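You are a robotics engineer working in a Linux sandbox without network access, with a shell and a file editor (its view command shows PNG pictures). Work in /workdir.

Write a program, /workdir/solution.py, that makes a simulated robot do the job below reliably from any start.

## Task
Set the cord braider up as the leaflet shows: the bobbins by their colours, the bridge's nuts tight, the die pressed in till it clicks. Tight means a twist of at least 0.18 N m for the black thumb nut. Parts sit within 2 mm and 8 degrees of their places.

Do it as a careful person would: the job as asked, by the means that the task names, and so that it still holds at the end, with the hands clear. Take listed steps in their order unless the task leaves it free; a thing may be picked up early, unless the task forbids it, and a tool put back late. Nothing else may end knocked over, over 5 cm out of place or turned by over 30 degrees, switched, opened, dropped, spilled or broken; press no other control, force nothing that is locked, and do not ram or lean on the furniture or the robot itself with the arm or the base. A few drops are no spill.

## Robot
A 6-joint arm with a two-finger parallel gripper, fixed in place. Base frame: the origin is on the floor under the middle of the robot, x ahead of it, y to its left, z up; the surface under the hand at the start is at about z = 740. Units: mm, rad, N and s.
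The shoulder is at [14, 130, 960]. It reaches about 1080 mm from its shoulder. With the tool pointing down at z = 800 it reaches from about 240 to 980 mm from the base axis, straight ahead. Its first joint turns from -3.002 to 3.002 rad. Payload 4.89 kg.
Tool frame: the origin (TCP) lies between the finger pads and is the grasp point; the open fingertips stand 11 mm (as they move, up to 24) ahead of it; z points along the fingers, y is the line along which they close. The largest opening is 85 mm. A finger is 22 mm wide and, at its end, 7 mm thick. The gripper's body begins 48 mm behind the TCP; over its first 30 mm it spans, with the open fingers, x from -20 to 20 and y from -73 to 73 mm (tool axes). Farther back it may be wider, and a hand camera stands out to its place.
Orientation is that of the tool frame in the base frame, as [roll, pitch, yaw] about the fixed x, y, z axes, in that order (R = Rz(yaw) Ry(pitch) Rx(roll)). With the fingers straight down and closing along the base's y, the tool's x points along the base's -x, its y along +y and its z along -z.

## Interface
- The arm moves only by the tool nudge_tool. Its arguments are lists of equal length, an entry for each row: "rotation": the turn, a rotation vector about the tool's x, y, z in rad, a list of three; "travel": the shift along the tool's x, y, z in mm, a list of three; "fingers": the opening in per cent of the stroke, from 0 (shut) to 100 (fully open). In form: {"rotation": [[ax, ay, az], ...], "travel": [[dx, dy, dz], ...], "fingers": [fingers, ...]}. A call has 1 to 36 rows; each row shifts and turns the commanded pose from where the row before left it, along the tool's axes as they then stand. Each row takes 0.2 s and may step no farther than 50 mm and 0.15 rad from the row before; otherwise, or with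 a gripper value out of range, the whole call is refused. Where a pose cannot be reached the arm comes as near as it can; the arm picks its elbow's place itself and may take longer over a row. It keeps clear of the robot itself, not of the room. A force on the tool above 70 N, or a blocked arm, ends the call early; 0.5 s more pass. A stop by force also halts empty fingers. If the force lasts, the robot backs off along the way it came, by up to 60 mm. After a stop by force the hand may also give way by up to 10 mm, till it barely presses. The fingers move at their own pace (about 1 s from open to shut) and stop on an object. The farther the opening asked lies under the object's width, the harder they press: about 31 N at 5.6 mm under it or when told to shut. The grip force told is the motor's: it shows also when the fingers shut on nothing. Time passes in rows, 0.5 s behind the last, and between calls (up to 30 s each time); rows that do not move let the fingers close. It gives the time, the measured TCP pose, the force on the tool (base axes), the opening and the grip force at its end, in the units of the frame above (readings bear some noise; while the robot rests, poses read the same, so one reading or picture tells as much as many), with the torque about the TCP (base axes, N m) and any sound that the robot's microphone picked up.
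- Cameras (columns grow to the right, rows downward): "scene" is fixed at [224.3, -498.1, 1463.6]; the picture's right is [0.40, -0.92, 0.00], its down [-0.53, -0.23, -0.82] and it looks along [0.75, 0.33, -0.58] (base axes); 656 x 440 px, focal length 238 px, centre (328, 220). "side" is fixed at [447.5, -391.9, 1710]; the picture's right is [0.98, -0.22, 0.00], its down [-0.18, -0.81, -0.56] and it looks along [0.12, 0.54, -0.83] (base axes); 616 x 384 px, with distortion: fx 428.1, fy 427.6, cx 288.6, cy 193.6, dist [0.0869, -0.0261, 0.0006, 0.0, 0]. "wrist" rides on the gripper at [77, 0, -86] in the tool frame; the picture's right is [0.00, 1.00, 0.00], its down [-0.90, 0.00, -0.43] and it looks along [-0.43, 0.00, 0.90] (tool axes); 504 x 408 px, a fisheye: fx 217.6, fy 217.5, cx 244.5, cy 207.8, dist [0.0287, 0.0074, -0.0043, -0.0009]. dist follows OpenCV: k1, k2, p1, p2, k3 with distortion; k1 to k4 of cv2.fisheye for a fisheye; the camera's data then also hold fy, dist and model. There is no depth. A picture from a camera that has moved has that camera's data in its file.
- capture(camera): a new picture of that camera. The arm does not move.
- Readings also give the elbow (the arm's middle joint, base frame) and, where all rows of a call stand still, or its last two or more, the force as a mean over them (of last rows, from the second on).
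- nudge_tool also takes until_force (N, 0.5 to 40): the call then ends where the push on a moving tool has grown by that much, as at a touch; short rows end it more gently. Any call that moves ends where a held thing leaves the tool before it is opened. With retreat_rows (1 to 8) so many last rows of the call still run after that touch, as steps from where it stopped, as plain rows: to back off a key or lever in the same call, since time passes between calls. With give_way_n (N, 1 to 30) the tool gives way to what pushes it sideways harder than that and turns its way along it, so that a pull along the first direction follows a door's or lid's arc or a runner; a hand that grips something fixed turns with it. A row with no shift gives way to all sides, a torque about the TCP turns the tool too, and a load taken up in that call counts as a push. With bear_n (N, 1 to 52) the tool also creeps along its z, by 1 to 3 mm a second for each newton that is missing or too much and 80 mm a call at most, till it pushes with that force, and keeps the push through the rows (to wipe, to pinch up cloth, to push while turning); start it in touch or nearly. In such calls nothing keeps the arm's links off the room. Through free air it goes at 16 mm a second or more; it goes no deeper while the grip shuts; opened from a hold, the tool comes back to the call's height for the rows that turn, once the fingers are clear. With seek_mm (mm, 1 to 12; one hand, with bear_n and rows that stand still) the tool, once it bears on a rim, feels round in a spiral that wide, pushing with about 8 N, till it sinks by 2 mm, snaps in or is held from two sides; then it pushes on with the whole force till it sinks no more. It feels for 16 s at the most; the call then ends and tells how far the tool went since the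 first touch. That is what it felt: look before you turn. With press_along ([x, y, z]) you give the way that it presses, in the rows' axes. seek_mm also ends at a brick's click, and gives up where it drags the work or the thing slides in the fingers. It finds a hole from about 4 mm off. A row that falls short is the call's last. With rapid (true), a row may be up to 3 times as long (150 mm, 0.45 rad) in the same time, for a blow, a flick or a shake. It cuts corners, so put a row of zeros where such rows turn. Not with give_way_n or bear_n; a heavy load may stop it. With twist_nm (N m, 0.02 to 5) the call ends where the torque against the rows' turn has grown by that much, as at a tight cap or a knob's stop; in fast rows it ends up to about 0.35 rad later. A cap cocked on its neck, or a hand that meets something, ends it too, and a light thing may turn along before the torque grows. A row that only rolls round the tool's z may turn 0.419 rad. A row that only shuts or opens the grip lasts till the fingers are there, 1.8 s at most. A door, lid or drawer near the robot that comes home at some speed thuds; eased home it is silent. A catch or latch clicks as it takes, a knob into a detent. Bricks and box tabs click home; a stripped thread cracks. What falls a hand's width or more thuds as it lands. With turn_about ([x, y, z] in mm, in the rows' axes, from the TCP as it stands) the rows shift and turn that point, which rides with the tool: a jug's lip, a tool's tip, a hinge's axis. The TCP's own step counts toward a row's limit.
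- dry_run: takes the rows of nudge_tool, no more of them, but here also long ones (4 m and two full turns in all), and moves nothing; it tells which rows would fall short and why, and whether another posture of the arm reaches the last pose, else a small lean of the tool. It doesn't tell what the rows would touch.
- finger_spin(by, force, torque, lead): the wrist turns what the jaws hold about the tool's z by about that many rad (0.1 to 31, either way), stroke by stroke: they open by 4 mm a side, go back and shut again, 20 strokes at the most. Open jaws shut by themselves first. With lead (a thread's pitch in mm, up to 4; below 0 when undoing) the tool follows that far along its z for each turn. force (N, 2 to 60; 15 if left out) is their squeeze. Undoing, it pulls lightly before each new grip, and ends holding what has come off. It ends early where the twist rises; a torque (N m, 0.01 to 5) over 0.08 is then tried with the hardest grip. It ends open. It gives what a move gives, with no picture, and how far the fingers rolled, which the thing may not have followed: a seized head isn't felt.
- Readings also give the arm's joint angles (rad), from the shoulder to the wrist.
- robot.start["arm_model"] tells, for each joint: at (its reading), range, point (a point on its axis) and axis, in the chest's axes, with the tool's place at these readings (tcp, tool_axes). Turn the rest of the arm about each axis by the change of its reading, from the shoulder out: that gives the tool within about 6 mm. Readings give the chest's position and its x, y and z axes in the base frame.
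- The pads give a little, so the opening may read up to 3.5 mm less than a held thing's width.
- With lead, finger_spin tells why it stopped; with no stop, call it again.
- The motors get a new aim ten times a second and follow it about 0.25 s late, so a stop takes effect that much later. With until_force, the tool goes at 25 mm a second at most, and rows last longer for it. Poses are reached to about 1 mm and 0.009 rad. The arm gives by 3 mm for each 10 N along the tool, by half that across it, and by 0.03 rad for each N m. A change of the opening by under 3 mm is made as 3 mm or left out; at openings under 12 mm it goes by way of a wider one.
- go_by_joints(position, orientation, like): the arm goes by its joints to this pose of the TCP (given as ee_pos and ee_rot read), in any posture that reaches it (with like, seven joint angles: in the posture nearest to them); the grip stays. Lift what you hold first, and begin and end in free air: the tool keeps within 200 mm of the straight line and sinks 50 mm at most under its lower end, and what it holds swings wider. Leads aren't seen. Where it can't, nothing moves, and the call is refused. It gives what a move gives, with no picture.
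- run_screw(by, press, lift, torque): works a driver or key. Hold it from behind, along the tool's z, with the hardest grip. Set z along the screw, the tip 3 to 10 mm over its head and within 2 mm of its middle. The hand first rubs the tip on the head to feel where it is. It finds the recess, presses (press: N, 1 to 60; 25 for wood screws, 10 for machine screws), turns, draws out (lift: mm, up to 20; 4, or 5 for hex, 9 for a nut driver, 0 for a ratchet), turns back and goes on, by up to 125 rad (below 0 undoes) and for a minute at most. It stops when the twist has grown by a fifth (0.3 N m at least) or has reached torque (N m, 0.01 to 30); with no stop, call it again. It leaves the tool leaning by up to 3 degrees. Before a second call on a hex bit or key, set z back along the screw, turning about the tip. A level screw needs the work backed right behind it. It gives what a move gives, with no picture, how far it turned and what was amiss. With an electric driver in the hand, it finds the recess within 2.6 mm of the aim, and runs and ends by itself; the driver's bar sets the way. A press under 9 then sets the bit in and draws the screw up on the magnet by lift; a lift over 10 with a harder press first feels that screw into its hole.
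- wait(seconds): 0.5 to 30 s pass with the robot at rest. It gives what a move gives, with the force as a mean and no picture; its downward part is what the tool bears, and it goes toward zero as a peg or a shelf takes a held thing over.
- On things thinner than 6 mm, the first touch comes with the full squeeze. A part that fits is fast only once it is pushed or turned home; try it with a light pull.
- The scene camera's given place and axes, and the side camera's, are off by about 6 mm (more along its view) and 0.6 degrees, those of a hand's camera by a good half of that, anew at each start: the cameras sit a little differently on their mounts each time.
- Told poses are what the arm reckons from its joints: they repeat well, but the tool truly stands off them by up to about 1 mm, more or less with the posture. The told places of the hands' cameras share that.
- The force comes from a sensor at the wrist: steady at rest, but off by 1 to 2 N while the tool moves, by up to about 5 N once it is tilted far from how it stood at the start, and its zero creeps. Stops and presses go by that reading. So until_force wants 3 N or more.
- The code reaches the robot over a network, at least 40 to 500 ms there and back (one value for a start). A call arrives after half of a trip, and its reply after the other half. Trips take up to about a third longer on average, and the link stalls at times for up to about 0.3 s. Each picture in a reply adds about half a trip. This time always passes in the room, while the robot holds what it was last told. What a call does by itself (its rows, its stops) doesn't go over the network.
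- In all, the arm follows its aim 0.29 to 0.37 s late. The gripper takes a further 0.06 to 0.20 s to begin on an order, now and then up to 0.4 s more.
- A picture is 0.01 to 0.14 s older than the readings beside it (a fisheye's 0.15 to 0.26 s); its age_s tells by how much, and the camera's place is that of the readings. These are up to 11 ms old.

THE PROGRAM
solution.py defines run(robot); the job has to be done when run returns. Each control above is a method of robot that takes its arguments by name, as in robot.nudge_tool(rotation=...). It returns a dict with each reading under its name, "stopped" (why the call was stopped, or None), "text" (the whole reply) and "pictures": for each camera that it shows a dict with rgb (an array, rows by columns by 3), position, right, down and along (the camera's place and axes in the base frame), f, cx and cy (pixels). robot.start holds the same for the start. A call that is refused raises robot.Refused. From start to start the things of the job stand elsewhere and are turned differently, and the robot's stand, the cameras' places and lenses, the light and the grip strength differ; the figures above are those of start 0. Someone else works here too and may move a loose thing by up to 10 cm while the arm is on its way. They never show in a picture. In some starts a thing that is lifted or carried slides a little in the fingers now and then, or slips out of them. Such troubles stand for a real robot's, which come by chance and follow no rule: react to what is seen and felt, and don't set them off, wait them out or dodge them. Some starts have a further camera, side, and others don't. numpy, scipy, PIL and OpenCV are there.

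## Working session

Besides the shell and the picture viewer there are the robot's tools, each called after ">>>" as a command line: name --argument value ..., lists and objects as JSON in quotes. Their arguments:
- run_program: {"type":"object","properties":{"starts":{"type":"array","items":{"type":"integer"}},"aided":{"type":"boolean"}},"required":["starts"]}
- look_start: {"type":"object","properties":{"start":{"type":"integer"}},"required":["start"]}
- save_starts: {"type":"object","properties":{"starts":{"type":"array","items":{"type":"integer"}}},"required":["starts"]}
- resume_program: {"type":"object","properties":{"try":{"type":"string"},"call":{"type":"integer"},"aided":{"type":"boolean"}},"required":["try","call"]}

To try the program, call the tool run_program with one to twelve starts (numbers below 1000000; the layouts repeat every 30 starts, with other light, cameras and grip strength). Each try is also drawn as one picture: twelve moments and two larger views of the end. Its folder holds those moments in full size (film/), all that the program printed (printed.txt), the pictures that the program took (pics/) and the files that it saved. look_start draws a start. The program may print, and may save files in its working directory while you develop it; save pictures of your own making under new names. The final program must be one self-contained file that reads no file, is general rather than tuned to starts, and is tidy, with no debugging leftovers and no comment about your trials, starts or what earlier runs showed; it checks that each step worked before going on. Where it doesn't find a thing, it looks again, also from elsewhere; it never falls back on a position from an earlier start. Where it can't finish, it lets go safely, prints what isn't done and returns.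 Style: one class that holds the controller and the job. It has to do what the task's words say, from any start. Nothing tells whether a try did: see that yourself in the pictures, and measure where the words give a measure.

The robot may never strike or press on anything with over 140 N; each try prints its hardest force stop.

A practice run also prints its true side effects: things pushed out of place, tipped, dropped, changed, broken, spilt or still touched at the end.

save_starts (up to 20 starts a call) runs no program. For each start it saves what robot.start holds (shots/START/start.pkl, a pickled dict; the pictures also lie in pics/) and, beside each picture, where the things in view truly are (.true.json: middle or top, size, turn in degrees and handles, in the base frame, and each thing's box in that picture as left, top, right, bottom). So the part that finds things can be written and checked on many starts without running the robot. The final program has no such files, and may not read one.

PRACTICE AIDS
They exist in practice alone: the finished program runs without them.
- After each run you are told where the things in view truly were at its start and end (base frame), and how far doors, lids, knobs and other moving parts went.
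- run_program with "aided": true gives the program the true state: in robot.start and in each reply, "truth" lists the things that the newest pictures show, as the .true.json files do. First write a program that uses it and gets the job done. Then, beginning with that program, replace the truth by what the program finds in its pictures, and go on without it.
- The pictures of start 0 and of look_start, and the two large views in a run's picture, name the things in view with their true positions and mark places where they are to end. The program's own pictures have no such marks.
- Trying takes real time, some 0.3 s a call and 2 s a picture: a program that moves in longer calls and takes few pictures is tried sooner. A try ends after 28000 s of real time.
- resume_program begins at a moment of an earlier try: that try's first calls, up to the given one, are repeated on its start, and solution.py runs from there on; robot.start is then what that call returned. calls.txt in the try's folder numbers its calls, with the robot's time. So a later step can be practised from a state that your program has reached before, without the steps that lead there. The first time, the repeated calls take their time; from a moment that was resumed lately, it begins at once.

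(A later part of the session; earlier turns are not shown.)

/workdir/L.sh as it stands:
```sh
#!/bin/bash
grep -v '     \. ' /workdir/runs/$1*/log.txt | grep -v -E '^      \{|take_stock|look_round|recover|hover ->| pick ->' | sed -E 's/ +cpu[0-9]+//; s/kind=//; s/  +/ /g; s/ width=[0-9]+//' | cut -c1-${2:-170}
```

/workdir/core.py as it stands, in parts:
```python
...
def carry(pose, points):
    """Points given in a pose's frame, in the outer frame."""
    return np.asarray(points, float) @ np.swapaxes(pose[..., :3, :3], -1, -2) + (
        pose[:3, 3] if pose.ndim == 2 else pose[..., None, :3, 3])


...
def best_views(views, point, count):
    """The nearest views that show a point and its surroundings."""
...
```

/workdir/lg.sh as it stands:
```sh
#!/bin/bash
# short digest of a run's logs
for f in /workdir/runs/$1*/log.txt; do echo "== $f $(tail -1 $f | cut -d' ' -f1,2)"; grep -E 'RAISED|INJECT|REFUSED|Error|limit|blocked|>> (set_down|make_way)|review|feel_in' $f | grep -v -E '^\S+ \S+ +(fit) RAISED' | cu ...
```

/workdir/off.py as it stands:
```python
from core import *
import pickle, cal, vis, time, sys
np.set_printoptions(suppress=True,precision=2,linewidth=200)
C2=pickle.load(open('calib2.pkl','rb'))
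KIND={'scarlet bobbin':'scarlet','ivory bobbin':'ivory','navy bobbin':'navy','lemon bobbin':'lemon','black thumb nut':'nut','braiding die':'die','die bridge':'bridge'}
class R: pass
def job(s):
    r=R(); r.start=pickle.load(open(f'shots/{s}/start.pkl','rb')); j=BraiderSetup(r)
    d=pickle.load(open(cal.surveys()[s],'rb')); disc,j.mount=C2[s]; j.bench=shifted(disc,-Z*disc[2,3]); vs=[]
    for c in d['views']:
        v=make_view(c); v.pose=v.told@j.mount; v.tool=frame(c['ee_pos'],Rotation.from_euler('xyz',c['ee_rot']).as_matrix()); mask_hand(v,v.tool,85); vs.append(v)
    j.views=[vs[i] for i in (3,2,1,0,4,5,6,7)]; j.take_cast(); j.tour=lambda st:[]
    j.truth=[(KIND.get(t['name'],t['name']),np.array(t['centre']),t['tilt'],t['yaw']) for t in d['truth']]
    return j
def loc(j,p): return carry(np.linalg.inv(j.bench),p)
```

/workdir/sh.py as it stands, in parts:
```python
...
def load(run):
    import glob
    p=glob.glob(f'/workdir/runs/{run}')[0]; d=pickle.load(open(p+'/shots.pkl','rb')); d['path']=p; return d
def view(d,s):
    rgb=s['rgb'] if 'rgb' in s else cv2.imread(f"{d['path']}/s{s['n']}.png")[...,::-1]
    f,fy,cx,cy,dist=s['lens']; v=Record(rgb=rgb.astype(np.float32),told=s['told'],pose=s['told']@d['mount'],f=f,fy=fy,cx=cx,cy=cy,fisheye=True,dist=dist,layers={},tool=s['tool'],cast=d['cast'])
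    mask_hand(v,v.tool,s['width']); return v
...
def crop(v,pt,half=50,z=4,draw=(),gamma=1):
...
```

```bash
cd /workdir; cat dev.py; cat sh.py; cat t11.py; cat t19.py
```

```text
# ======== development logging only
import pickle, time as _time, traceback
np.set_printoptions(suppress=True, precision=2, linewidth=220)
_KIND={'scarlet bobbin':'scarlet','ivory bobbin':'ivory','navy bobbin':'navy','lemon bobbin':'lemon','black thumb nut':'nut','braiding die':'die','die bridge':'bridge'}
class _Spy:
    def __init__(self, robot):
        self._r=robot; self.start=robot.start; self.Refused=robot.Refused; self.n=0; self.t=0; self.truth=robot.start.get('truth'); self.f=open('log.txt','w')
    def log(self,*a):
        print(f'[{self.n} {self.t:.0f}s]',*a,file=self.f,flush=True)
    def __getattr__(self,name):
        fn=getattr(self._r,name)
        def call(**k):
            self.n+=1
            try: r=fn(**k)
            except self.Refused as e:
                self.log('   REFUSED',name,e); raise
            self.t=r.get('time_s',self.t)
            if r.get('truth'): self.truth=r['truth']
            o={a:b for a,b in k.items() if a not in('rotation','travel','fingers')}
            if name not in('capture','wait') or r.get('heard'):
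                self.log('     .',name[:6],len(k.get('travel',[])),k.get('fingers',[''])[0] if 'fingers' in k else '',o or '','pos',np.array(r['ee_pos']),'F',np.array(r['contact_force']),'Tz',r['ft_torque'][2],'w',r['gripper_width'],'g',r['grip_force'],'q6',r['joint angles'][-1],r.get('stopped') or '',('HEARD '+str(r['heard'])) if r.get('heard') else '', {a:r[a] for a in ('fingers rolled','strokes') if a in r} or '')
            return r
        return call
def _short(j,x):
    if isinstance(x,np.ndarray) and x.shape==(4,4):
        return f'{carry(np.linalg.inv(j.bench),x[:3,3]).round(1) if j.bench is not None else x[:3,3]}T{tilt_of(x):.0f}'
    if isinstance(x,Record):
        return '{'+' '.join(f'{a}={_short(j,b)}' for a,b in vars(x).items() if a in('kind','pose','tool','width','tilt','lift','seats'))+'}'
    if isinstance(x,(tuple,list)): return '('+', '.join(_short(j,y) for y in x[:8])+')'
    if isinstance(x,float): return f'{x:.2f}'
    if isinstance(x,np.ndarray): return str(x.round(2)) if x.size<10 else f'arr{x.shape}'
    return str(x)
DROPS=dict(scarlet=1,ivory=1,navy=1,lemon=1,bridge=2,nut=3,die=2)
SEED=0
class Dev(BraiderSetup):
    def follow(self,path,**o):
        if not hasattr(self,'rng'): self.rng=np.random.default_rng(int(abs(self.tool[:3,3].sum()*10))+SEED); self.dropped={}
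        if DROPS and self.held and not o and len(path)>6 and self.stack[-1:]==['hover'] and self.dropped.get(self.held.kind,0)<DROPS.get(self.held.kind,0) and self.rng.random()<(.6 if self.held.kind in COLOURS else 1):
            kind=self.held.kind; self.dropped[kind]=self.dropped.get(kind,0)+1; k=int(self.rng.integers(1,len(path))); path=path[:k+3][:36]
            poses=np.concatenate([self.aim[None],path]); st=np.linalg.inv(poses[:-1])@poses[1:]; k=min(k,len(path)-1)
            self.robot.log('   INJECT drop',kind,'row',k,'of',len(path),_short(self,path[k]))
            self.note(self.robot.nudge_tool(rotation=Rotation.from_matrix(st[:,:3,:3]).as_rotvec().tolist(),travel=st[:,:3,3].tolist(),fingers=[0.]*k+[(self.held.width+11)/.86]*(len(path)-k)))
            self.opening=self.held.width+11; self.held=None; self.aim=self.tool; raise RuntimeError('injected '+kind)
        return super().follow(path,**o)
    def fit(self,kind,seat):
        try: return self._fit(kind,seat)
        except RuntimeError as e:
            if not DROPS: raise
            self.robot.log('   GAVEUP',kind); print('GAVEUP',kind); self.dump()
            if kind=='bridge': raise
            self.recover(); self.loose=[p for p in self.loose if p.kind!=kind or self.missing(kind)<0]; self.seated.append(Record(kind=kind,pose=seat))
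    def sees(self,kind,pose,without=()):
        r=super().sees(kind,pose,without); v=self.unhidden([self.last],pose[:3,3],without); q=pose if r is None else r
        self.robot.log('     sees',kind,r is not None,f'{support(v,kind,q):.2f}',q[:3,3]-pose[:3,3],self.tr(kind,q)); return r
    def review(self):
        if DROPS: return
        n=len(self.seated); seated=list(self.seated); k=len(self.shots); self.recent=[]; super().review()
        self.robot.log('  review',n,len(self.seated),[f'{p.kind}{support(self.unhidden(self.recent[:3],p.pose[:3,3],[p]),p.kind,p.pose):.2f}' for p in seated])
    def __init__(self,robot):
        self.shots=[]; self.stack=[]; super().__init__(robot)
    def tr(self,kind,pose):
        c=[t for t in (self.robot.truth or []) if _KIND.get(t['name'])==kind]
        if not c: return ''
        t=min(c,key=lambda t:np.linalg.norm(np.array(t['centre'])-pose[:3,3]))
        return f"ERR{pose[:3,3]-np.array(t['centre'])} T{tilt_of(pose):.0f}/{t['tilt']}"
    def look(self):
        v=self.last=super().look(); self.recent=getattr(self,'recent',[])[-8:]+[v]
        cv2.imwrite(f's{self.robot.n}.png',v.rgb.astype(np.uint8)[...,::-1])
        self.shots.append(dict(n=self.robot.n,tag='/'.join(self.stack),told=v.told,tool=v.tool,width=self.width,lens=(v.f,v.fy,v.cx,v.cy,v.dist),truth=self.robot.truth,
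            held=self.held and (self.held.kind,self.held.grip.copy()),loose=[(p.kind,p.pose.copy()) for p in self.loose],seated=[(p.kind,p.pose.copy()) for p in self.seated]))
        return v
    def dump(self):
        pickle.dump(dict(shots=self.shots,bench=self.bench,mount=self.mount,cast=self.cast,furniture=self.furniture,shoulder=self.shoulder),open('shots.pkl','wb'))
def _wrap(name):
    base=getattr(BraiderSetup,name)
    def f(self,*a,**k):
        self.stack.append(name); self.dbg=None; c=_time.process_time(); ind=' '*len(self.stack)
        if name in('fit','set_down','make_way'): self.robot.log(ind+'>>',name,_short(self,a))
        try:
            r=base(self,*a,**k); x=''
            if name=='check_grip' and self.held: x=self.tr(self.held.kind,self.tool@self.held.grip)
            if name=='inspect': x=_short(self,a[0])+self.tr(a[0].kind,a[0].pose)
            if name=='plan_grasp' and r: x=self.tr(r.part.kind,r.pose)
            if name=='is_seated': x=self.tr(a[0],a[1])
            if name=='take_stock': x=f'N={len(self.loose)+len(self.seated)}'+' '.join(f'\n      {_short(self,p)} {getattr(p,"match",0):.2f} {self.tr(p.kind,p.pose)}' for p in self.loose)
            self.robot.log(ind+name,'->',_short(self,r),x,'' if self.dbg is None or name=='read_leaflet' else 'dbg '+_short(self,tuple(d if getattr(d,'shape',0)!=(4,4) else np.r_[d[:3,3],np.degrees(Rotation.from_matrix(d[:3,:3]).as_rotvec())] for d in self.dbg)),f'cpu{_time.process_time()-c:.0f}')
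            self.dbg=None
            if name=='fit': self.dump()
            return r
        except RuntimeError as e:
            self.robot.log(ind+name,'RAISED',e,_short(self,self.dbg) if self.dbg is not None else ''); self.dbg=None; raise
        finally: self.stack.pop()
    setattr(Dev,'_fit' if name=='fit' else name,f)
for _n in 'find_braider read_leaflet take_stock look_round inspect pick plan_grasp plan_slide plan_spot check_grip lower set_down hover feel_in tighten press_home recover fit make_way'.split():
    if hasattr(BraiderSetup,_n): _wrap(_n)
_print=print
def print(*a,**k):
    if not(DROPS and str(a[0]).startswith('Trying')): _print(*a,**k)
def run(robot):
    j=Dev(_Spy(robot))
    try: j.run()
    except Exception: print(traceback.format_exc()[-900:]); j.robot.log(traceback.format_exc())
    j.dump(); print('calls',j.robot.n,'time',j.robot.t)
from core import *
import pickle, vis, sys
np.set_printoptions(suppress=True,precision=2,linewidth=200)
KIND={'scarlet bobbin':'scarlet','ivory bobbin':'ivory','navy bobbin':'navy','lemon bobbin':'lemon','black thumb nut':'nut','braiding die':'die','die bridge':'bridge'}
def load(run):
    import glob
    p=glob.glob(f'/workdir/runs/{run}')[0]; d=pickle.load(open(p+'/shots.pkl','rb')); d['path']=p; return d
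def view(d,s):
    rgb=s['rgb'] if 'rgb' in s else cv2.imread(f"{d['path']}/s{s['n']}.png")[...,::-1]
    f,fy,cx,cy,dist=s['lens']; v=Record(rgb=rgb.astype(np.float32),told=s['told'],pose=s['told']@d['mount'],f=f,fy=fy,cx=cx,cy=cy,fisheye=True,dist=dist,layers={},tool=s['tool'],cast=d['cast'])
    mask_hand(v,v.tool,s['width']); return v
def shot(d,n): return min(d['shots'],key=lambda s:abs(s['n']-n))
def truth(s,kind,near):
    c=[t for t in s['truth'] or [] if KIND.get(t['name'])==kind]
    return min(c,key=lambda t:np.linalg.norm(np.array(t['centre'])-near)) if c else None
def crop(v,pt,half=50,z=4,draw=(),gamma=1):
    c=project(v,np.asarray(pt,float)[None])[0]; x,y=int(c[0]),int(c[1]); im=np.pad(v.rgb,((300,300),(300,300),(0,0)))[y-half+300:y+half+300,x-half+300:x+half+300]
    im=(255*(np.clip(im,0,255)/255)**gamma).astype(np.uint8); im=vis.up(im,z)
    for kind,pose,col in draw:
        eye=carry(np.linalg.inv(pose),v.pose[:3,3])[None]; si,no,le,sil=outline(SHAPES[kind],eye); px=lens(v,si[0]@pose[:3,:3].T@v.pose[:3,:3])
        for p,l in zip(px,le[0]):
            if l>0: cv2.circle(im,(int((p[0]-x+half+.5)*z),int((p[1]-y+half+.5)*z)),1,col,-1)
    return im
from sh import *
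import off
def mk(run,n):
    d=load(run); s=shot(d,n); r=off.R(); r.start=pickle.load(open(f'shots/{int(run.split("start")[1])%30}/start.pkl','rb')); j=BraiderSetup(r)
    j.bench,j.mount,j.cast,j.furniture,j.shoulder=d['bench'],d['mount'],d['cast'],d['furniture'],d['shoulder']
    j.loose=[Record(kind=k,pose=p,checked=True) for k,p in s['loose']]; j.seated=[Record(kind=k,pose=p) for k,p in s['seated']]; j.tool=j.aim=s['tool']
    return d,s,j
if __name__=='__main__':
  for n,pos in ((110,(1040.7,364.7,803.2)),(165,(1028.7,356.5,815.8)),(192,(1028.7,358.5,844.3)),(218,(1031.9,359.9,830.6)),(245,(1028.1,352.1,834.7)),(272,(1041.9,378.1,822.3)),(300,None)):
    d,s,j=mk('020_start28',n)
    for p in (s['tool'][:3,3],pos):
        if p is None: continue
        t=frame(p,s['tool'][:3,:3]); a=posture(t[None],j.shoulder); sol=j.obstacles()
        g=np.array([[gaps(a.centres[:,i:i+1],a.radii[i:i+1],[q],200)[0] for q in sol] for i in range(len(a.radii))])
        i,k=np.unravel_index(g.argmin(),g.shape)
        print(n,'spare',a.spare,'min',g.min().round(1),'sphere',i,carry(np.linalg.inv(j.bench),a.centres[0,i]),'solid',k,j.on_bench(sol[k].pose), 'end',carry(np.linalg.inv(j.bench),a.centres[0,8]),'elbow',carry(np.linalg.inv(j.bench),a.centres[0,-1]))
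from t11 import *
import time
from sh import truth
def ld(run,n,kind,pose=None):
    d,s,j=mk(run,n); p=[p for p in j.loose if p.kind==kind][0]; return j,p
def sh(j,t): return f'{j.on_bench(t).round(1)} T{tilt_of(t):.0f}'
for run,n,kind in (('028_start36',322,'nut'),('028_start37',400,'nut')):
    j,p=ld(run,n,kind); t=time.time(); g=j.plan_grasp(p); print(sh(j,p.pose),'->',sh(j,g.tool),g.tilt,g.grip[:3,3],j.work_room(g.tool[None],g.width,g.opening,j.obstacles([p]),g.lift),time.time()-t)
    j.loose.remove(p) if 0 else None; j.loose=[q for q in j.loose if q is not p]
    j.held=Record(kind=kind,width=g.width,grip=g.grip,tilt=g.tilt); j.tool=j.aim=shifted(g.tool,50*Z); pl=j.plan_spot(); print('  spot',sh(j,pl),'tool',sh(j,pl@np.linalg.inv(g.grip)),time.time()-t)
    path,_=j.route(shifted(pl,25*Z)@np.linalg.inv(g.grip),26); print('  rows',len(path),path[:,2,3].max())
for run,n in (('028_start33',362),('028_start40',283)):
    d,s,j=mk(run,n); print([ (k,sh(j,p)) for k,p in s['loose']]); 
    p=[p for p in j.loose if p.kind=='bridge']
    p=p[0] if p else Record(kind='bridge',pose=j.bench@frame((-1.6,-149,744) if '33' in run else (-48,-155.4,744),turn(Z*-.02)))
    j.loose=[q for q in j.loose if q is not p]+[p]
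    t=time.time(); r=j.plan_slide(p); print(sh(j,p.pose),r and [sh(j,x) for x in r],time.time()-t)
    if r:
        p.pose=shifted(p.pose,(r[1]-r[0])[:3,3]); print('  grasp',j.plan_grasp(p) is not None)
```

```bash
cd /workdir; ls runs | tail -14; ./lg.sh 032 130 | grep -v -E 'INJECT drop (scarlet|ivory|navy|lemon)|hover RAISED injected' | head -150
```

```text
028_start37
028_start40
028_start41
029_start33
030_start36
031_start33
032_start30
032_start34
032_start43
032_start44
032_start47
032_start48
032_start50
032_start51
== /workdir/runs/032_start30/log.txt [1721 3695s]
[58 126s]   feel_in -> -0.23   cpu0
[198 402s]   >> set_down ()
[229 476s]   feel_in -> 9.30   cpu0
[315 649s]    INJECT drop bridge row 7 of 10 [   7.2 -171.  1040. ]T163
[344 704s]    INJECT drop bridge row 4 of 7 [  31.1 -179.4  957.5]T160
[403 816s]    INJECT drop nut row 6 of 9 [  -0.  -230.   947.1]T180
[446 907s]    INJECT drop nut row 6 of 9 [-145.1 -147.1  870. ]T180
[490 998s]    INJECT drop nut row 10 of 11 [   0.2 -120.   955.4]T180
[546 1125s]   >> set_down ()
[578 1192s]   feel_in -> 0.51   cpu0
[596 1394s]   inspect RAISED the nut part is not where it was 
[629 1459s]   inspect RAISED the nut part is not where it was 
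[662 1525s]   >> make_way ({kind=nut pose=[ 181.  -412.6  757.3]T129})
[662 1525s]   make_way RAISED the hand has no room at the nut part 
[695 1591s]   >> make_way ({kind=nut pose=[ 181.3 -412.9  756.8]T128})
[695 1591s]   make_way RAISED the hand has no room at the nut part 
[728 1657s]   inspect RAISED the nut part is not where it was 
[761 1722s]   inspect RAISED the nut part is not where it was 
[794 1795s]   inspect RAISED the nut part is not where it was 
[827 1865s]   >> make_way ({kind=nut pose=[ 181.  -412.5  756.9]T128})
[827 1865s]   make_way RAISED the hand has no room at the nut part 
[860 1934s]   inspect RAISED the nut part is not where it was 
[893 1998s]   >> make_way ({kind=nut pose=[ 181.  -411.8  757.8]T128})
[893 1998s]   make_way RAISED the hand has no room at the nut part 
[926 2067s]   >> make_way ({kind=nut pose=[ 180.1 -412.2  757.2]T130})
[926 2067s]   make_way RAISED the hand has no room at the nut part 
[959 2134s]   inspect RAISED the nut part is not where it was 
[992 2202s]   >> make_way ({kind=nut pose=[ 180.8 -412.2  757.3]T130})
[992 2202s]   make_way RAISED the hand has no room at the nut part 
[1025 2270s]   >> make_way ({kind=nut pose=[ 180.8 -411.8  758. ]T131})
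[1025 2270s]   make_way RAISED the hand has no room at the nut part 
[1058 2337s]   >> make_way ({kind=nut pose=[ 181.  -412.8  756.7]T128})
[1058 2337s]   make_way RAISED the hand has no room at the nut part 
[1091 2407s]   >> make_way ({kind=nut pose=[ 180.6 -412.3  757.3]T131})
[1091 2407s]   make_way RAISED the hand has no room at the nut part 
[1124 2483s]   inspect RAISED the nut part is not where it was 
[1157 2548s]   inspect RAISED the nut part is not where it was 
[1190 2611s]   >> make_way ({kind=nut pose=[ 181.1 -413.   756.5]T129})
[1190 2611s]   make_way RAISED the hand has no room at the nut part 
[1223 2678s]   inspect RAISED the nut part is not where it was 
[1256 2739s]   inspect RAISED the nut part is not where it was 
[1289 2802s]   >> make_way ({kind=nut pose=[ 181.  -412.7  757. ]T130})
[1289 2802s]   make_way RAISED the hand has no room at the nut part 
[1322 2870s]   >> make_way ({kind=nut pose=[ 180.2 -412.3  757.1]T130})
[1322 2870s]   make_way RAISED the hand has no room at the nut part 
[1355 2945s]   inspect RAISED the nut part is not where it was 
[1373 2987s]   >> set_down ()
[1398 3036s]    INJECT drop die row 3 of 6 [-137.6 -123.7  863. ]T180
[1433 3107s]   inspect RAISED the die part is not where it was 
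[1466 3174s]   inspect RAISED the die part is not where it was 
[1499 3243s]   >> make_way ({kind=die pose=[ 171.9 -431.2  753.4]T109})
[1499 3243s]   make_way RAISED the hand has no room at the die part 
[1532 3312s]   inspect RAISED the die part is not where it was 
[1565 3378s]   inspect RAISED the die part is not where it was 
[1610 3471s]   inspect RAISED the die part is not where it was 
[1643 3535s]   inspect RAISED the die part is not where it was 
[1676 3602s]   inspect RAISED the die part is not where it was 
[1721 3695s]   inspect RAISED the die part is not where it was 
== /workdir/runs/032_start34/log.txt [1532 3096s]
[101 194s]   feel_in -> 0.69   cpu0
[335 633s]    INJECT drop bridge row 22 of 24 [  0.   7. 950.]T155
[388 727s]    INJECT drop nut row 7 of 9 [   0.1 -159.7  956. ]T180
[431 811s]    INJECT drop nut row 6 of 9 [  -0.1 -185.   900.3]T180
[474 902s]    INJECT drop nut row 2 of 5 [  -0.2 -230.   887.4]T180
[541 1173s]   >> make_way ({kind=nut pose=[ 179.8 -412.4  758.2]T131})
[541 1173s]   make_way RAISED the hand has no room at the nut part 
[574 1242s]   >> make_way ({kind=nut pose=[ 180.  -412.1  758.6]T132})
[574 1242s]   make_way RAISED the hand has no room at the nut part 
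[607 1311s]   >> make_way ({kind=nut pose=[ 180.3 -412.1  758.4]T131})
[607 1311s]   make_way RAISED the hand has no room at the nut part 
[640 1379s]   >> make_way ({kind=nut pose=[ 178.7 -422.1  751.9]T56})
[640 1379s]   make_way RAISED the hand has no room at the nut part 
[673 1444s]   >> make_way ({kind=nut pose=[ 179.8 -414.5  756. ]T132})
[673 1444s]   make_way RAISED the hand has no room at the nut part 
[706 1508s]   >> make_way ({kind=nut pose=[ 179.9 -412.7  758.3]T131})
[706 1508s]   make_way RAISED the hand has no room at the nut part 
[723 1546s]   >> set_down ()
[747 1586s]    INJECT drop die row 12 of 15 [ -0.6   0.4 950. ]T180
[776 1633s]   >> make_way ({kind=die pose=[183.2  70.3 750.6]T51})
[817 1707s]   >> make_way ({kind=die pose=[ 168.8 -432.   763.9]T78})
[817 1707s]   make_way RAISED the hand has no room at the die part 
[844 1754s]   >> make_way ({kind=die pose=[179.3  67.3 754.4]T50})
[886 1835s]   >> make_way ({kind=die pose=[ 169.  -432.   762.9]T77})
[886 1835s]   make_way RAISED the hand has no room at the die part 
[919 1898s]   >> make_way ({kind=die pose=[ 168.7 -432.2  764.4]T78})
[919 1898s]   make_way RAISED the hand has no room at the die part 
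[946 1947s]   >> make_way ({kind=die pose=[178.7  61.5 752.5]T51})
[981 2009s]   >> make_way ({kind=die pose=[178.2  65.7 755. ]T49})
[1022 2091s]   >> make_way ({kind=die pose=[-16.    5.4 791.9]T93})
[1022 2091s]   make_way RAISED the hand has no room at the die part 
[1055 2156s]   >> make_way ({kind=die pose=[ 169.4 -431.9  763. ]T79})
[1055 2156s]   make_way RAISED the hand has no room at the die part 
[1088 2224s]   >> make_way ({kind=die pose=[-16.2   6.  791.8]T90})
[1088 2224s]   make_way RAISED the hand has no room at the die part 
[1115 2278s]   >> make_way ({kind=die pose=[177.5  63.4 755.1]T51})
[1169 2389s]   inspect RAISED the die part is not where it was 
[1196 2436s]   >> make_way ({kind=die pose=[176.   62.4 756.2]T50})
[1230 2499s]   >> make_way ({kind=die pose=[182.2  59.5 754.1]T114})
[1265 2564s]   inspect RAISED the die part is not where it was 
[1298 2623s]   >> make_way ({kind=die pose=[-16.1   5.4 791.5]T93})
[1298 2623s]   make_way RAISED the hand has no room at the die part 
[1331 2687s]   >> make_way ({kind=die pose=[ 168.7 -431.9  764.2]T78})
[1331 2687s]   make_way RAISED the hand has no room at the die part 
[1364 2751s]   >> make_way ({kind=die pose=[-16.    5.6 791.7]T93})
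[1364 2751s]   make_way RAISED the hand has no room at the die part 
[1409 2846s]   >> make_way ({kind=die pose=[ 168.6 -432.1  763.6]T77})
[1409 2846s]   make_way RAISED the hand has no room at the die part 
[1454 2942s]   >> make_way ({kind=die pose=[ 169.5 -429.1  759.8]T105})
[1454 2942s]   make_way RAISED the hand has no room at the die part 
[1499 3031s]   inspect RAISED the die part is not where it was 
[1532 3096s]   >> make_way ({kind=die pose=[ 173.1 -431.6  769.8]T79})
[1532 3096s]   make_way RAISED the hand has no room at the die part 
== /workdir/runs/032_start43/log.txt [1043 2413s]
[202 424s]   feel_in -> -0.34   cpu0
[252 525s]   >> set_down ()
[312 650s]   feel_in -> 5.38   cpu0
[325 672s]    INJECT drop bridge row 6 of 9 [ -52.7 -192.6  950. ]T173
[363 745s]    INJECT drop bridge row 17 of 18 [ -0.   -2.4 951. ]T175
[410 837s]    INJECT drop nut row 2 of 5 [-149.7 -174.4  819.3]T180
[448 912s]   >> set_down ()
[472 955s]    INJECT drop nut row 3 of 6 [-161.2 -163.   819. ]T180
[519 1048s]   >> set_down ()
[543 1100s]   >> set_down ()
[567 1151s]    INJECT drop nut row 8 of 11 [   0.1 -230.   908.3]T180
[628 1435s]   >> make_way ({kind=nut pose=[-128.1 -113.   753.1]T90})
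[673 1525s]   >> set_down ()
[697 1573s]   >> set_down ()
[753 1848s]   >> set_down ()
[777 1896s]    INJECT drop die row 8 of 10 [-32.7 -17.7 943.9]T180
[812 1960s]   inspect RAISED the die part is not where it was 
[845 2022s]   >> make_way ({kind=die pose=[ 169.4 -431.9  761.7]T78})
[845 2022s]   make_way RAISED the hand has no room at the die part 
[878 2090s]   inspect RAISED the die part is not where it was 
[911 2152s]   inspect RAISED the die part is not where it was 
[944 2217s]   inspect RAISED the die part is not where it was 
[977 2282s]   inspect RAISED the die part is not where it was 
[1010 2348s]   inspect RAISED the die part is not where it was 
[1043 2413s]   inspect RAISED the die part is not where it was 
== /workdir/runs/032_start44/log.txt [720 1286s]
[93 164s]   pick RAISED the ivory part is not where it was 
[167 286s]   hover RAISED the ivory part is not in the fingers 
[217 390s]   feel_in -> -0.45   cpu0
[273 495s]   feel_in -> 1.40   cpu0
[290 532s]   feel_in -> -0.49   cpu0
[528 973s]    INJECT drop bridge row 3 of 6 [   4.8 -192.8  957.5]T165
[556 1015s]    INJECT drop bridge row 17 of 20 [  0.5 -31.5 990. ]T167
[585 1064s]   >> make_way ({kind=bridge pose=[  8.5 -41.9 792.3]T89})
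[585 1064s]   make_way RAISED the hand has no room at the bridge part 
[612 1108s]   >> make_way ({kind=bridge pose=[  8.6 -40.7 792.3]T89})
```

```bash
cd /workdir; cat t17.py; ./L.sh 032_start30 150 | sed -n '/\[490 /,/\[760 /p' | head -70; grep -A4 take_stock runs/032_start30/log.txt | sed -n '40,100p' | cut -c1-160
```

```text
from t11 import *
ims=[]
for run,n,pt in (('028_start33',350,(-2,-149,746)),('028_start40',271,(-48,-155,746)),('028_start31',530,(163,-412,751))):
    d=load(run); c=[s for s in d['shots'] if n-22<s['n']<=n+4]
    pt=carry(d['bench'],pt)
    vs=best_views([view(d,s) for s in c],pt,2)
    ims.append(np.vstack([crop(v,pt,110,2) for v in vs]))
cv2.imwrite('v/x.png',np.hstack(ims)[...,::-1])
[490 998s] INJECT drop nut row 10 of 11 [ 0.2 -120. 955.4]T180
[491 1002s] hover RAISED injected nut 
[538 1105s] inspect -> None {nut pose=[ 21.3 -190.4 759.6]T90}ERR[ 0.51 1.99 -1.41] T90/90
[538 1105s] plan_grasp -> {pose=[ 21.3 -190.4 759.6]T90 tool=[ 18.9 -189.3 780.7]T180 lift=50 tilt=40.00 seats=False} ERR[ 0.51 1.99 -1.41] T90/90
[542 1117s] sees nut True 0.50 [-0.72 -1.06 -0.12] ERR[-0.21 0.92 -1.53] T90/90
[546 1125s] >> set_down ()
[548 1127s] check_grip -> False ERR[-0.86 -0.19 -1.13] T91/90
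[548 1127s] plan_spot -> [-220. -200. 751.9]T40
[550 1137s] lower -> 10.54
[552 1140s] set_down -> None
[562 1159s] inspect -> None {nut pose=[-212.1 -203.9 747. ]T0}ERR[-0.9 1.64 0. ] T0/0
[562 1159s] plan_grasp -> {pose=[-212.1 -203.9 747. ]T0 tool=[-212.1 -203.9 769.2]T180 lift=50 tilt=0.00 seats=True} ERR[-0.9 1.64 0. ] T0/0
[566 1168s] sees nut True 0.73 [-0.02 1.14 -0.48] ERR[-0.92 2.79 -0.48] T0/0
[574 1182s] check_grip -> False ERR[0.68 2.21 0.02] T0/0
[577 1187s] lower -> 6.72
[578 1192s] feel_in -> 0.51
[586 1380s] tighten -> None
[586 1380s] fit -> None
[586 1380s] >> fit (nut, [ 0. 120. 905.]T0)
[596 1394s] inspect RAISED the nut part is not where it was 
[629 1459s] inspect RAISED the nut part is not where it was 
[662 1525s] inspect -> None {nut pose=[ 181. -412.6 757.3]T129}ERR[ 160.03 -263.29 6.26] T129/160
[662 1525s] plan_grasp -> None
[662 1525s] >> make_way ({nut pose=[ 181. -412.6 757.3]T129})
[662 1525s] plan_grasp -> None
[662 1525s] plan_slide -> None
[662 1525s] make_way RAISED the hand has no room at the nut part 
[695 1591s] inspect -> None {nut pose=[ 181.3 -412.9 756.8]T128}ERR[ 160.27 -263.65 5.78] T128/160
[695 1591s] plan_grasp -> None
[695 1591s] >> make_way ({nut pose=[ 181.3 -412.9 756.8]T128})
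[695 1591s] plan_grasp -> None
[695 1591s] plan_slide -> None
[695 1591s] make_way RAISED the hand has no room at the nut part 
[728 1657s] inspect RAISED the nut part is not where it was 
[761 1722s] inspect RAISED the nut part is not where it was 
[794 1795s] inspect RAISED the nut part is not where it was 
[827 1865s] inspect -> None {nut pose=[ 181. -412.5 756.9]T128}ERR[ 160.02 -263.26 5.95] T128/160
[827 1865s] plan_grasp -> None
[827 1865s] >> make_way ({nut pose=[ 181. -412.5 756.9]T128})
[827 1865s] plan_grasp -> None
[827 1865s] plan_slide -> None
[827 1865s] make_way RAISED the hand has no room at the nut part 
[860 1934s] inspect RAISED the nut part is not where it was 
[893 1998s] inspect -> None {nut pose=[ 181. -411.8 757.8]T128}ERR[ 159.97 -262.56 6.76] T128/160
[893 1998s] plan_grasp -> None
[893 1998s] >> make_way ({nut pose=[ 181. -411.8 757.8]T128})
[893 1998s] plan_grasp -> None
[893 1998s] plan_slide -> None
[893 1998s] make_way RAISED the hand has no room at the nut part 
[926 2067s] inspect -> None {nut pose=[ 180.1 -412.2 757.2]T130}ERR[ 159.14 -262.9 6.22] T130/160
[926 2067s] plan_grasp -> None
[926 2067s] >> make_way ({nut pose=[ 180.1 -412.2 757.2]T130})
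[926 2067s] plan_grasp -> None
[926 2067s] plan_slide -> None
[926 2067s] make_way RAISED the hand has no room at the nut part 
[959 2134s] inspect RAISED the nut part is not where it was 
[992 2202s] inspect -> None {nut pose=[ 180.8 -412.2 757.3]T130}ERR[ 159.82 -262.93 6.26] T130/160
[992 2202s] plan_grasp -> None
[992 2202s] >> make_way ({nut pose=[ 180.8 -412.2 757.3]T130})
[992 2202s] plan_grasp -> None
[992 2202s] plan_slide -> None
[992 2202s] make_way RAISED the hand has no room at the nut part 
[1025 2270s] inspect -> None {nut pose=[ 180.8 -411.8 758. ]T131}ERR[ 159.79 -262.48 6.95] T131/160
[1025 2270s] plan_grasp -> None
[1025 2270s] >> make_way ({nut pose=[ 180.8 -411.8 758. ]T131})
[1025 2270s] plan_grasp -> None
[1025 2270s] plan_slide -> None
[1025 2270s] make_way RAISED the hand has no room at the nut part 
[1058 2337s] inspect -> None {nut pose=[ 181. -412.8 756.7]T128}ERR[ 160.02 -263.55 5.74] T128/160
[1058 2337s] plan_grasp -> None
      {kind=nut pose=[ 177.5 -413.2  752.7]T65} 0.67 ERR[ 156.49 -220.93   -8.33] T65/90  cpu10
[429 864s]   look_round -> None   cpu11
--
[473 960s]    take_stock -> None N=12
      {kind=nut pose=[-158.1 -163.2  747. ]T0} 0.76 ERR[-0.93  1.31  0.  ] T0/0 
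      {kind=die pose=[  19.5 -242.   759.4]T95} 0.62 ERR[-0.37  0.42  0.42] T95/90 
      {kind=nut pose=[ 179.1 -414.9  752.6]T64} 0.67 ERR[ 158.13 -222.61   -8.42] T64/90  cpu11
[473 960s]   look_round -> None   cpu11
--
[528 1075s]    take_stock -> None N=12
      {kind=die pose=[  19.9 -242.1  759.5]T95} 0.62 ERR[0.01 1.33 0.46] T95/90 
      {kind=nut pose=[ 176.1 -411.5  754.7]T65} 0.66 ERR[ 155.16 -219.22   -6.28] T65/90 
      {kind=nut pose=[  20.6 -190.7  759.8]T90} 0.60 ERR[-0.24  1.66 -1.17] T90/90  cpu24
[528 1075s]   look_round -> None   cpu24
--
[620 1441s]    take_stock -> None N=12
      {kind=die pose=[  19.6 -242.3  759.1]T95} 0.62 ERR[-0.21  1.08  0.14] T95/90 
      {kind=nut pose=[ 175.7 -412.1  756.5]T125} 0.66 ERR[ 154.7  -262.85    5.5 ] T125/160  cpu10
[620 1441s]   look_round -> None   cpu11
[621 1449s]      . nudge_ 11 100.0  pos [ 892.2 -204.4  885.1] F [ 0.1 -0.2  1. ] Tz 0.03 w 85.3 g 0.0 q6 1.25   
--
[653 1507s]    take_stock -> None N=12
      {kind=die pose=[  19.7 -242.1  759. ]T95} 0.63 ERR[-0.14  1.31 -0.04] T95/90 
      {kind=nut pose=[ 177.4 -413.9  755.7]T124} 0.67 ERR[ 156.39 -264.6     4.69] T124/160  cpu10
[653 1507s]   look_round -> None   cpu10
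[654 1515s]      . nudge_ 11 100.0  pos [ 893.2 -205.2  883. ] F [-0.6  0.1  0.7] Tz 0.06 w 85.3 g 0.0 q6 1.25   
--
[686 1574s]    take_stock -> None N=12
      {kind=die pose=[  19.5 -242.   759.8]T95} 0.63 ERR[-0.34  1.41  0.85] T95/90 
      {kind=nut pose=[ 176.4 -412.8  756.3]T124} 0.66 ERR[ 155.45 -263.48    5.3 ] T124/160  cpu10
[686 1574s]   look_round -> None   cpu10
[687 1582s]      . nudge_ 11 100.0  pos [ 893.6 -204.   883.1] F [-0.3 -0.8  0.8] Tz 0.04 w 85.3 g 0.1 q6 1.246   
--
[719 1639s]    take_stock -> None N=12
      {kind=die pose=[  19.7 -242.2  759. ]T95} 0.64 ERR[-0.17  1.19 -0.02] T95/90 
      {kind=nut pose=[ 178.3 -414.2  752.5]T63} 0.66 ERR[ 157.36 -264.89    1.46] T63/160  cpu9
[719 1639s]   look_round -> None   cpu10
[720 1647s]      . nudge_ 11 100.0  pos [ 895.7 -205.   881.2] F [-0.6 -0.2  1. ] Tz 0.06 w 85.3 g 0.1 q6 1.246   
--
[752 1705s]    take_stock -> None N=12
      {kind=die pose=[  19.5 -241.9  759.5]T95} 0.61 ERR[-0.31  1.51  0.54] T95/90 
      {kind=nut pose=[ 176.9 -412.3  753.9]T67} 0.66 ERR[ 155.93 -262.97    2.88] T67/160  cpu9
[752 1705s]   look_round -> None   cpu10
[753 1712s]      . nudge_ 11 100.0  pos [ 893.3 -204.6  881.5] F [-0.6 -0.2  0.9] Tz 0.07 w 85.3 g 0.0 q6 1.246   
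--
[785 1769s]    take_stock -> None N=12
      {kind=die pose=[  19.6 -242.4  759.2]T93} 0.63 ERR[-0.24  1.02  0.22] T93/90 
      {kind=nut pose=[ 177.9 -413.7  756.7]T124} 0.65 ERR[ 156.95 -264.42    5.71] T124/160  cpu15
[785 1769s]   look_round -> None   cpu16
[786 1782s]      . nudge_ 11 100.0  pos [ 895.  -205.5  885. ] F [ 0.  -0.3  1.1] Tz 0.02 w 85.3 g 0.2 q6 1.248   
--
[818 1845s]    take_stock -> None N=12
      {kind=die pose=[  19.8 -241.9  759.4]T94} 0.64 ERR[-0.01  1.52  0.38] T94/90 
      {kind=nut pose=[ 176.1 -412.8  758. ]T111} 0.66 ERR[ 155.1  -263.5     6.99] T111/160  cpu11
[818 1845s]   look_round -> None   cpu11
[819 1853s]      . nudge_ 11 100.0  pos [ 892.4 -203.7  885.2] F [-0.5 -0.4  1.2] Tz 0.04 w 85.3 g 0.1 q6 1.25   
--
[851 1916s]    take_stock -> None N=12
      {kind=die pose=[  19.5 -241.9  759.8]T94} 0.62 ERR[-0.33  1.55  0.84] T94/90 
      {kind=nut pose=[ 175.7 -410.9  755.4]T65} 0.68 ERR[ 154.69 -261.65    4.4 ] T65/160  cpu10
[851 1916s]   look_round -> None   cpu11
```

```bash
cd /workdir; cat > t20.py <<'E'
from t11 import *
# usage: run n u v z [half]
def pics(run,n,pt,half=60,k=3,z=3,back=34):
    d=load(run); c=[s for s in d['shots'] if n-back<s['n']<=n]
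    pt=carry(d['bench'],pt)
    vs=best_views([view(d,s) for s in c],pt,k)
    ims=[crop(v,pt,half,z,gamma=.8) for v in vs]
    while len(ims)<k: ims.append(0*ims[0])
    return np.hstack(ims)
if __name__=='__main__':
    rows=[pics(*a) for a in eval(sys.argv[1])]
    cv2.imwrite('v/x.png',np.vstack(rows)[...,::-1])
E
OMP_NUM_THREADS=1 python t20.py "[('032_start30',662,(178,-412,755)),('032_start30',653,(20,-148,751)),('032_start30',1466,(-122,-12,751))]"
```

```text
(no output)
```

View /workdir/v/x.png

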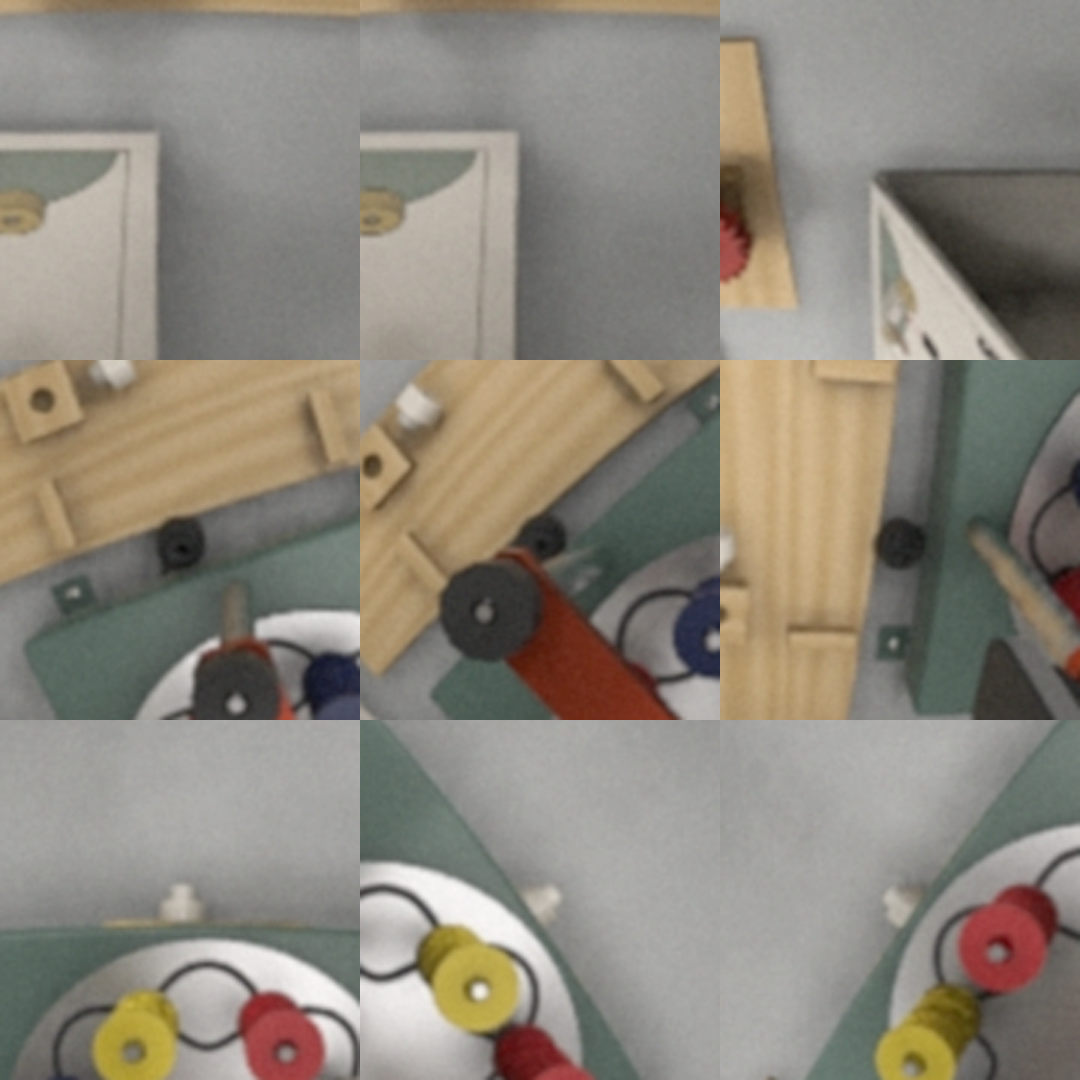

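```bash
cd /workdir; for s in 44 47 50 51; do echo == $s; ./L.sh 032_start$s 150 | grep -A7 'INJECT drop bridge' | tail -9; done; grep -l "not in the fingers" runs/0[12]*/log.txt | wc -l;  grep -h -B4 "is not in the fingers" runs/0[12]*/log.txt | grep -E 'RAISED' | grep -v ' fit ' | awk '{print $3,$6}' | sort | uniq -c
```

```text
== 44
[552 1008s] sees bridge True 0.84 [ 0.1 -0.14 0.03] ERR[-0.61 -1.34 0.03] T0/0
[556 1015s] INJECT drop bridge row 17 of 20 [ 0.5 -31.5 990. ]T167
[557 1020s] hover RAISED injected bridge 
[585 1064s] inspect -> None {bridge pose=[ 8.5 -41.9 792.3]T89}ERR[-0.54 -0.5 0.29] T89/90
[585 1064s] plan_grasp -> None
[585 1064s] >> make_way ({bridge pose=[ 8.5 -41.9 792.3]T89})
[585 1064s] plan_grasp -> None
[585 1064s] plan_slide -> None
[585 1064s] make_way RAISED the hand has no room at the bridge part 
== 47
[418 718s] sees bridge True 0.81 [-0.18 0.09 -0.01] ERR[ 0.42 0.63 -0.01] T0/0
[423 726s] INJECT drop bridge row 19 of 22 [ 0. 4.4 990. ]T165
[424 732s] hover RAISED injected bridge 
[452 775s] inspect -> None {bridge pose=[ -1.4 -18.6 791.8]T87}ERR[ 1.23 0.45 -0.16] T87/90
[452 775s] plan_grasp -> None
[452 775s] >> make_way ({bridge pose=[ -1.4 -18.6 791.8]T87})
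[452 775s] plan_grasp -> None
[452 775s] plan_slide -> None
[452 775s] make_way RAISED the hand has no room at the bridge part 
== 50
[313 682s] INJECT drop bridge row 21 of 24 [ -0.5 -29.4 1100. ]T160
[314 689s] hover RAISED injected bridge 
[342 745s] inspect -> None {bridge pose=[-42.5 -31.7 850.1]T25}ERR[ 0. 0.88 -2.9 ] T25/154
[342 745s] plan_grasp -> None
[342 745s] >> make_way ({bridge pose=[-42.5 -31.7 850.1]T25})
[342 745s] plan_grasp -> None
[342 745s] plan_slide -> ([ -52.7 -154.1 882.2]T164, [ -73.4 -342.5 882.2]T164)
[369 797s] make_way -> None
== 51
[452 970s] INJECT drop bridge row 19 of 22 [ 0.4 -17.8 990. ]T164
[453 976s] hover RAISED injected bridge 
[481 1036s] inspect -> None {bridge pose=[ 6.6 -33.3 790.6]T79}ERR[ 1.11 -0.25 -1.43] T79/90
[481 1036s] plan_grasp -> None
[481 1036s] >> make_way ({bridge pose=[ 6.6 -33.3 790.6]T79})
[481 1036s] plan_grasp -> None
[481 1036s] plan_slide -> None
[481 1036s] make_way RAISED the hand has no room at the bridge part 
12
      1 hover bridge
      2 hover ivory
      2 hover navy
      1 hover nut
      1 hover scarlet
      2 pick lemon
      2 pick navy
      3 pick nut
      1 seat_bobbin ivory
      1 seat_bobbin navy
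      1 set_down ivory
      1 set_down nut
```

```bash
cd /workdir; OMP_NUM_THREADS=1 python t20.py "[('032_start44',585,(0,-20,792),120,3,1.5),('032_start47',9999,(0,0,792),120,3,1.5,9999),('032_start50',9999,(0,0,792),120,3,1.5,9999),('032_start51',9999,(0,0,792),120,3,1.5,9999)]" 2>&1 | tail -3; cat vis.py | head -20; for s in 47 50 51; do tail -1 runs/032_start$s/log.txt | cut -c1-30; done
```

```text
import numpy as np, cv2, json, glob
def load(f):
    c=json.load(open(f.replace('.png','.json'))); c={k:(np.array(v) if isinstance(v,list) else v) for k,v in c.items()}
    c['rgb']=cv2.imread(f)[:,:,::-1].copy(); return c
def project(c,P):
    P=np.asarray(P,float); d=P-c['position']; x=d@c['right'];y=d@c['down'];z=d@c['along']
    if c.get('model')=='fisheye':
        r=np.hypot(x,y)+1e-9; th=np.arctan2(r,z); k=c['dist']; t2=th*th
        td=th*(1+t2*(k[0]+t2*(k[1]+t2*(k[2]+t2*k[3])))); u=x/r*td; v=y/r*td
    else:
        u=x/z; v=y/z
        if 'dist' in c:
            k1,k2,p1,p2,k3=c['dist']; r2=u*u+v*v; g=1+r2*(k1+r2*(k2+r2*k3))
            u,v=u*g+2*p1*u*v+p2*(r2+2*u*u), v*g+p1*(r2+2*v*v)+2*p2*u*v
    return np.stack([c['cx']+c['f']*u,c['cy']+c.get('fy',c['f'])*v],-1)
def plane(c,o,ex,ey,w,h,s):
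    xs=(np.arange(int(w*s))+.5)/s-w/2; ys=(np.arange(int(h*s))+.5)/s-h/2
    P=np.asarray(o)+xs[None,:,None]*np.asarray(ex)+ys[:,None,None]*np.asarray(ey)
    uv=project(c,P).astype(np.float32)
    return cv2.remap(c['rgb'],uv[...,0],uv[...,1],cv2.INTER_CUBIC)
[587 1002s]  recover -> None  
[583 1268s]  recover -> None  
[616 1322s]  recover -> None  
```

```bash
cd /workdir; ./L.sh 032_start50 150 | sed -n '/\[369 /,$p' | head -12;  OMP_NUM_THREADS=1 python t20.py "[('032_start44',585,(0,-20,792),120,3,1.5),('032_start47',452,(0,0,792),120,3,1.5),('032_start50',342,(-30,-30,840),120,3,1.5),('032_start51',481,(0,0,792),120,3,1.5)]" 2>&1 | tail -3
```

```text
[369 797s] make_way -> None
[378 822s] inspect -> None {bridge pose=[-42.4 -31.3 850.4]T25}ERR[ 0.02 1.21 -1.63] T25/155
[378 822s] plan_grasp -> None
[378 822s] >> make_way ({bridge pose=[-42.4 -31.3 850.4]T25})
[378 822s] plan_grasp -> None
[378 822s] plan_slide -> ([ -55.2 -153.7 881.3]T164, [ -79.9 -341.6 881.3]T164)
[404 873s] make_way -> None
[413 897s] inspect -> None {bridge pose=[-42.5 -31.8 850.1]T25}ERR[-0.03 0.77 -1.88] T25/155
[413 897s] plan_grasp -> None
[413 897s] >> make_way ({bridge pose=[-42.5 -31.8 850.1]T25})
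[413 897s] plan_grasp -> None
[413 897s] plan_slide -> ([ -53.7 -111.1 882. ]T167, [ -91.8 -242.3 882. ]T167)
```

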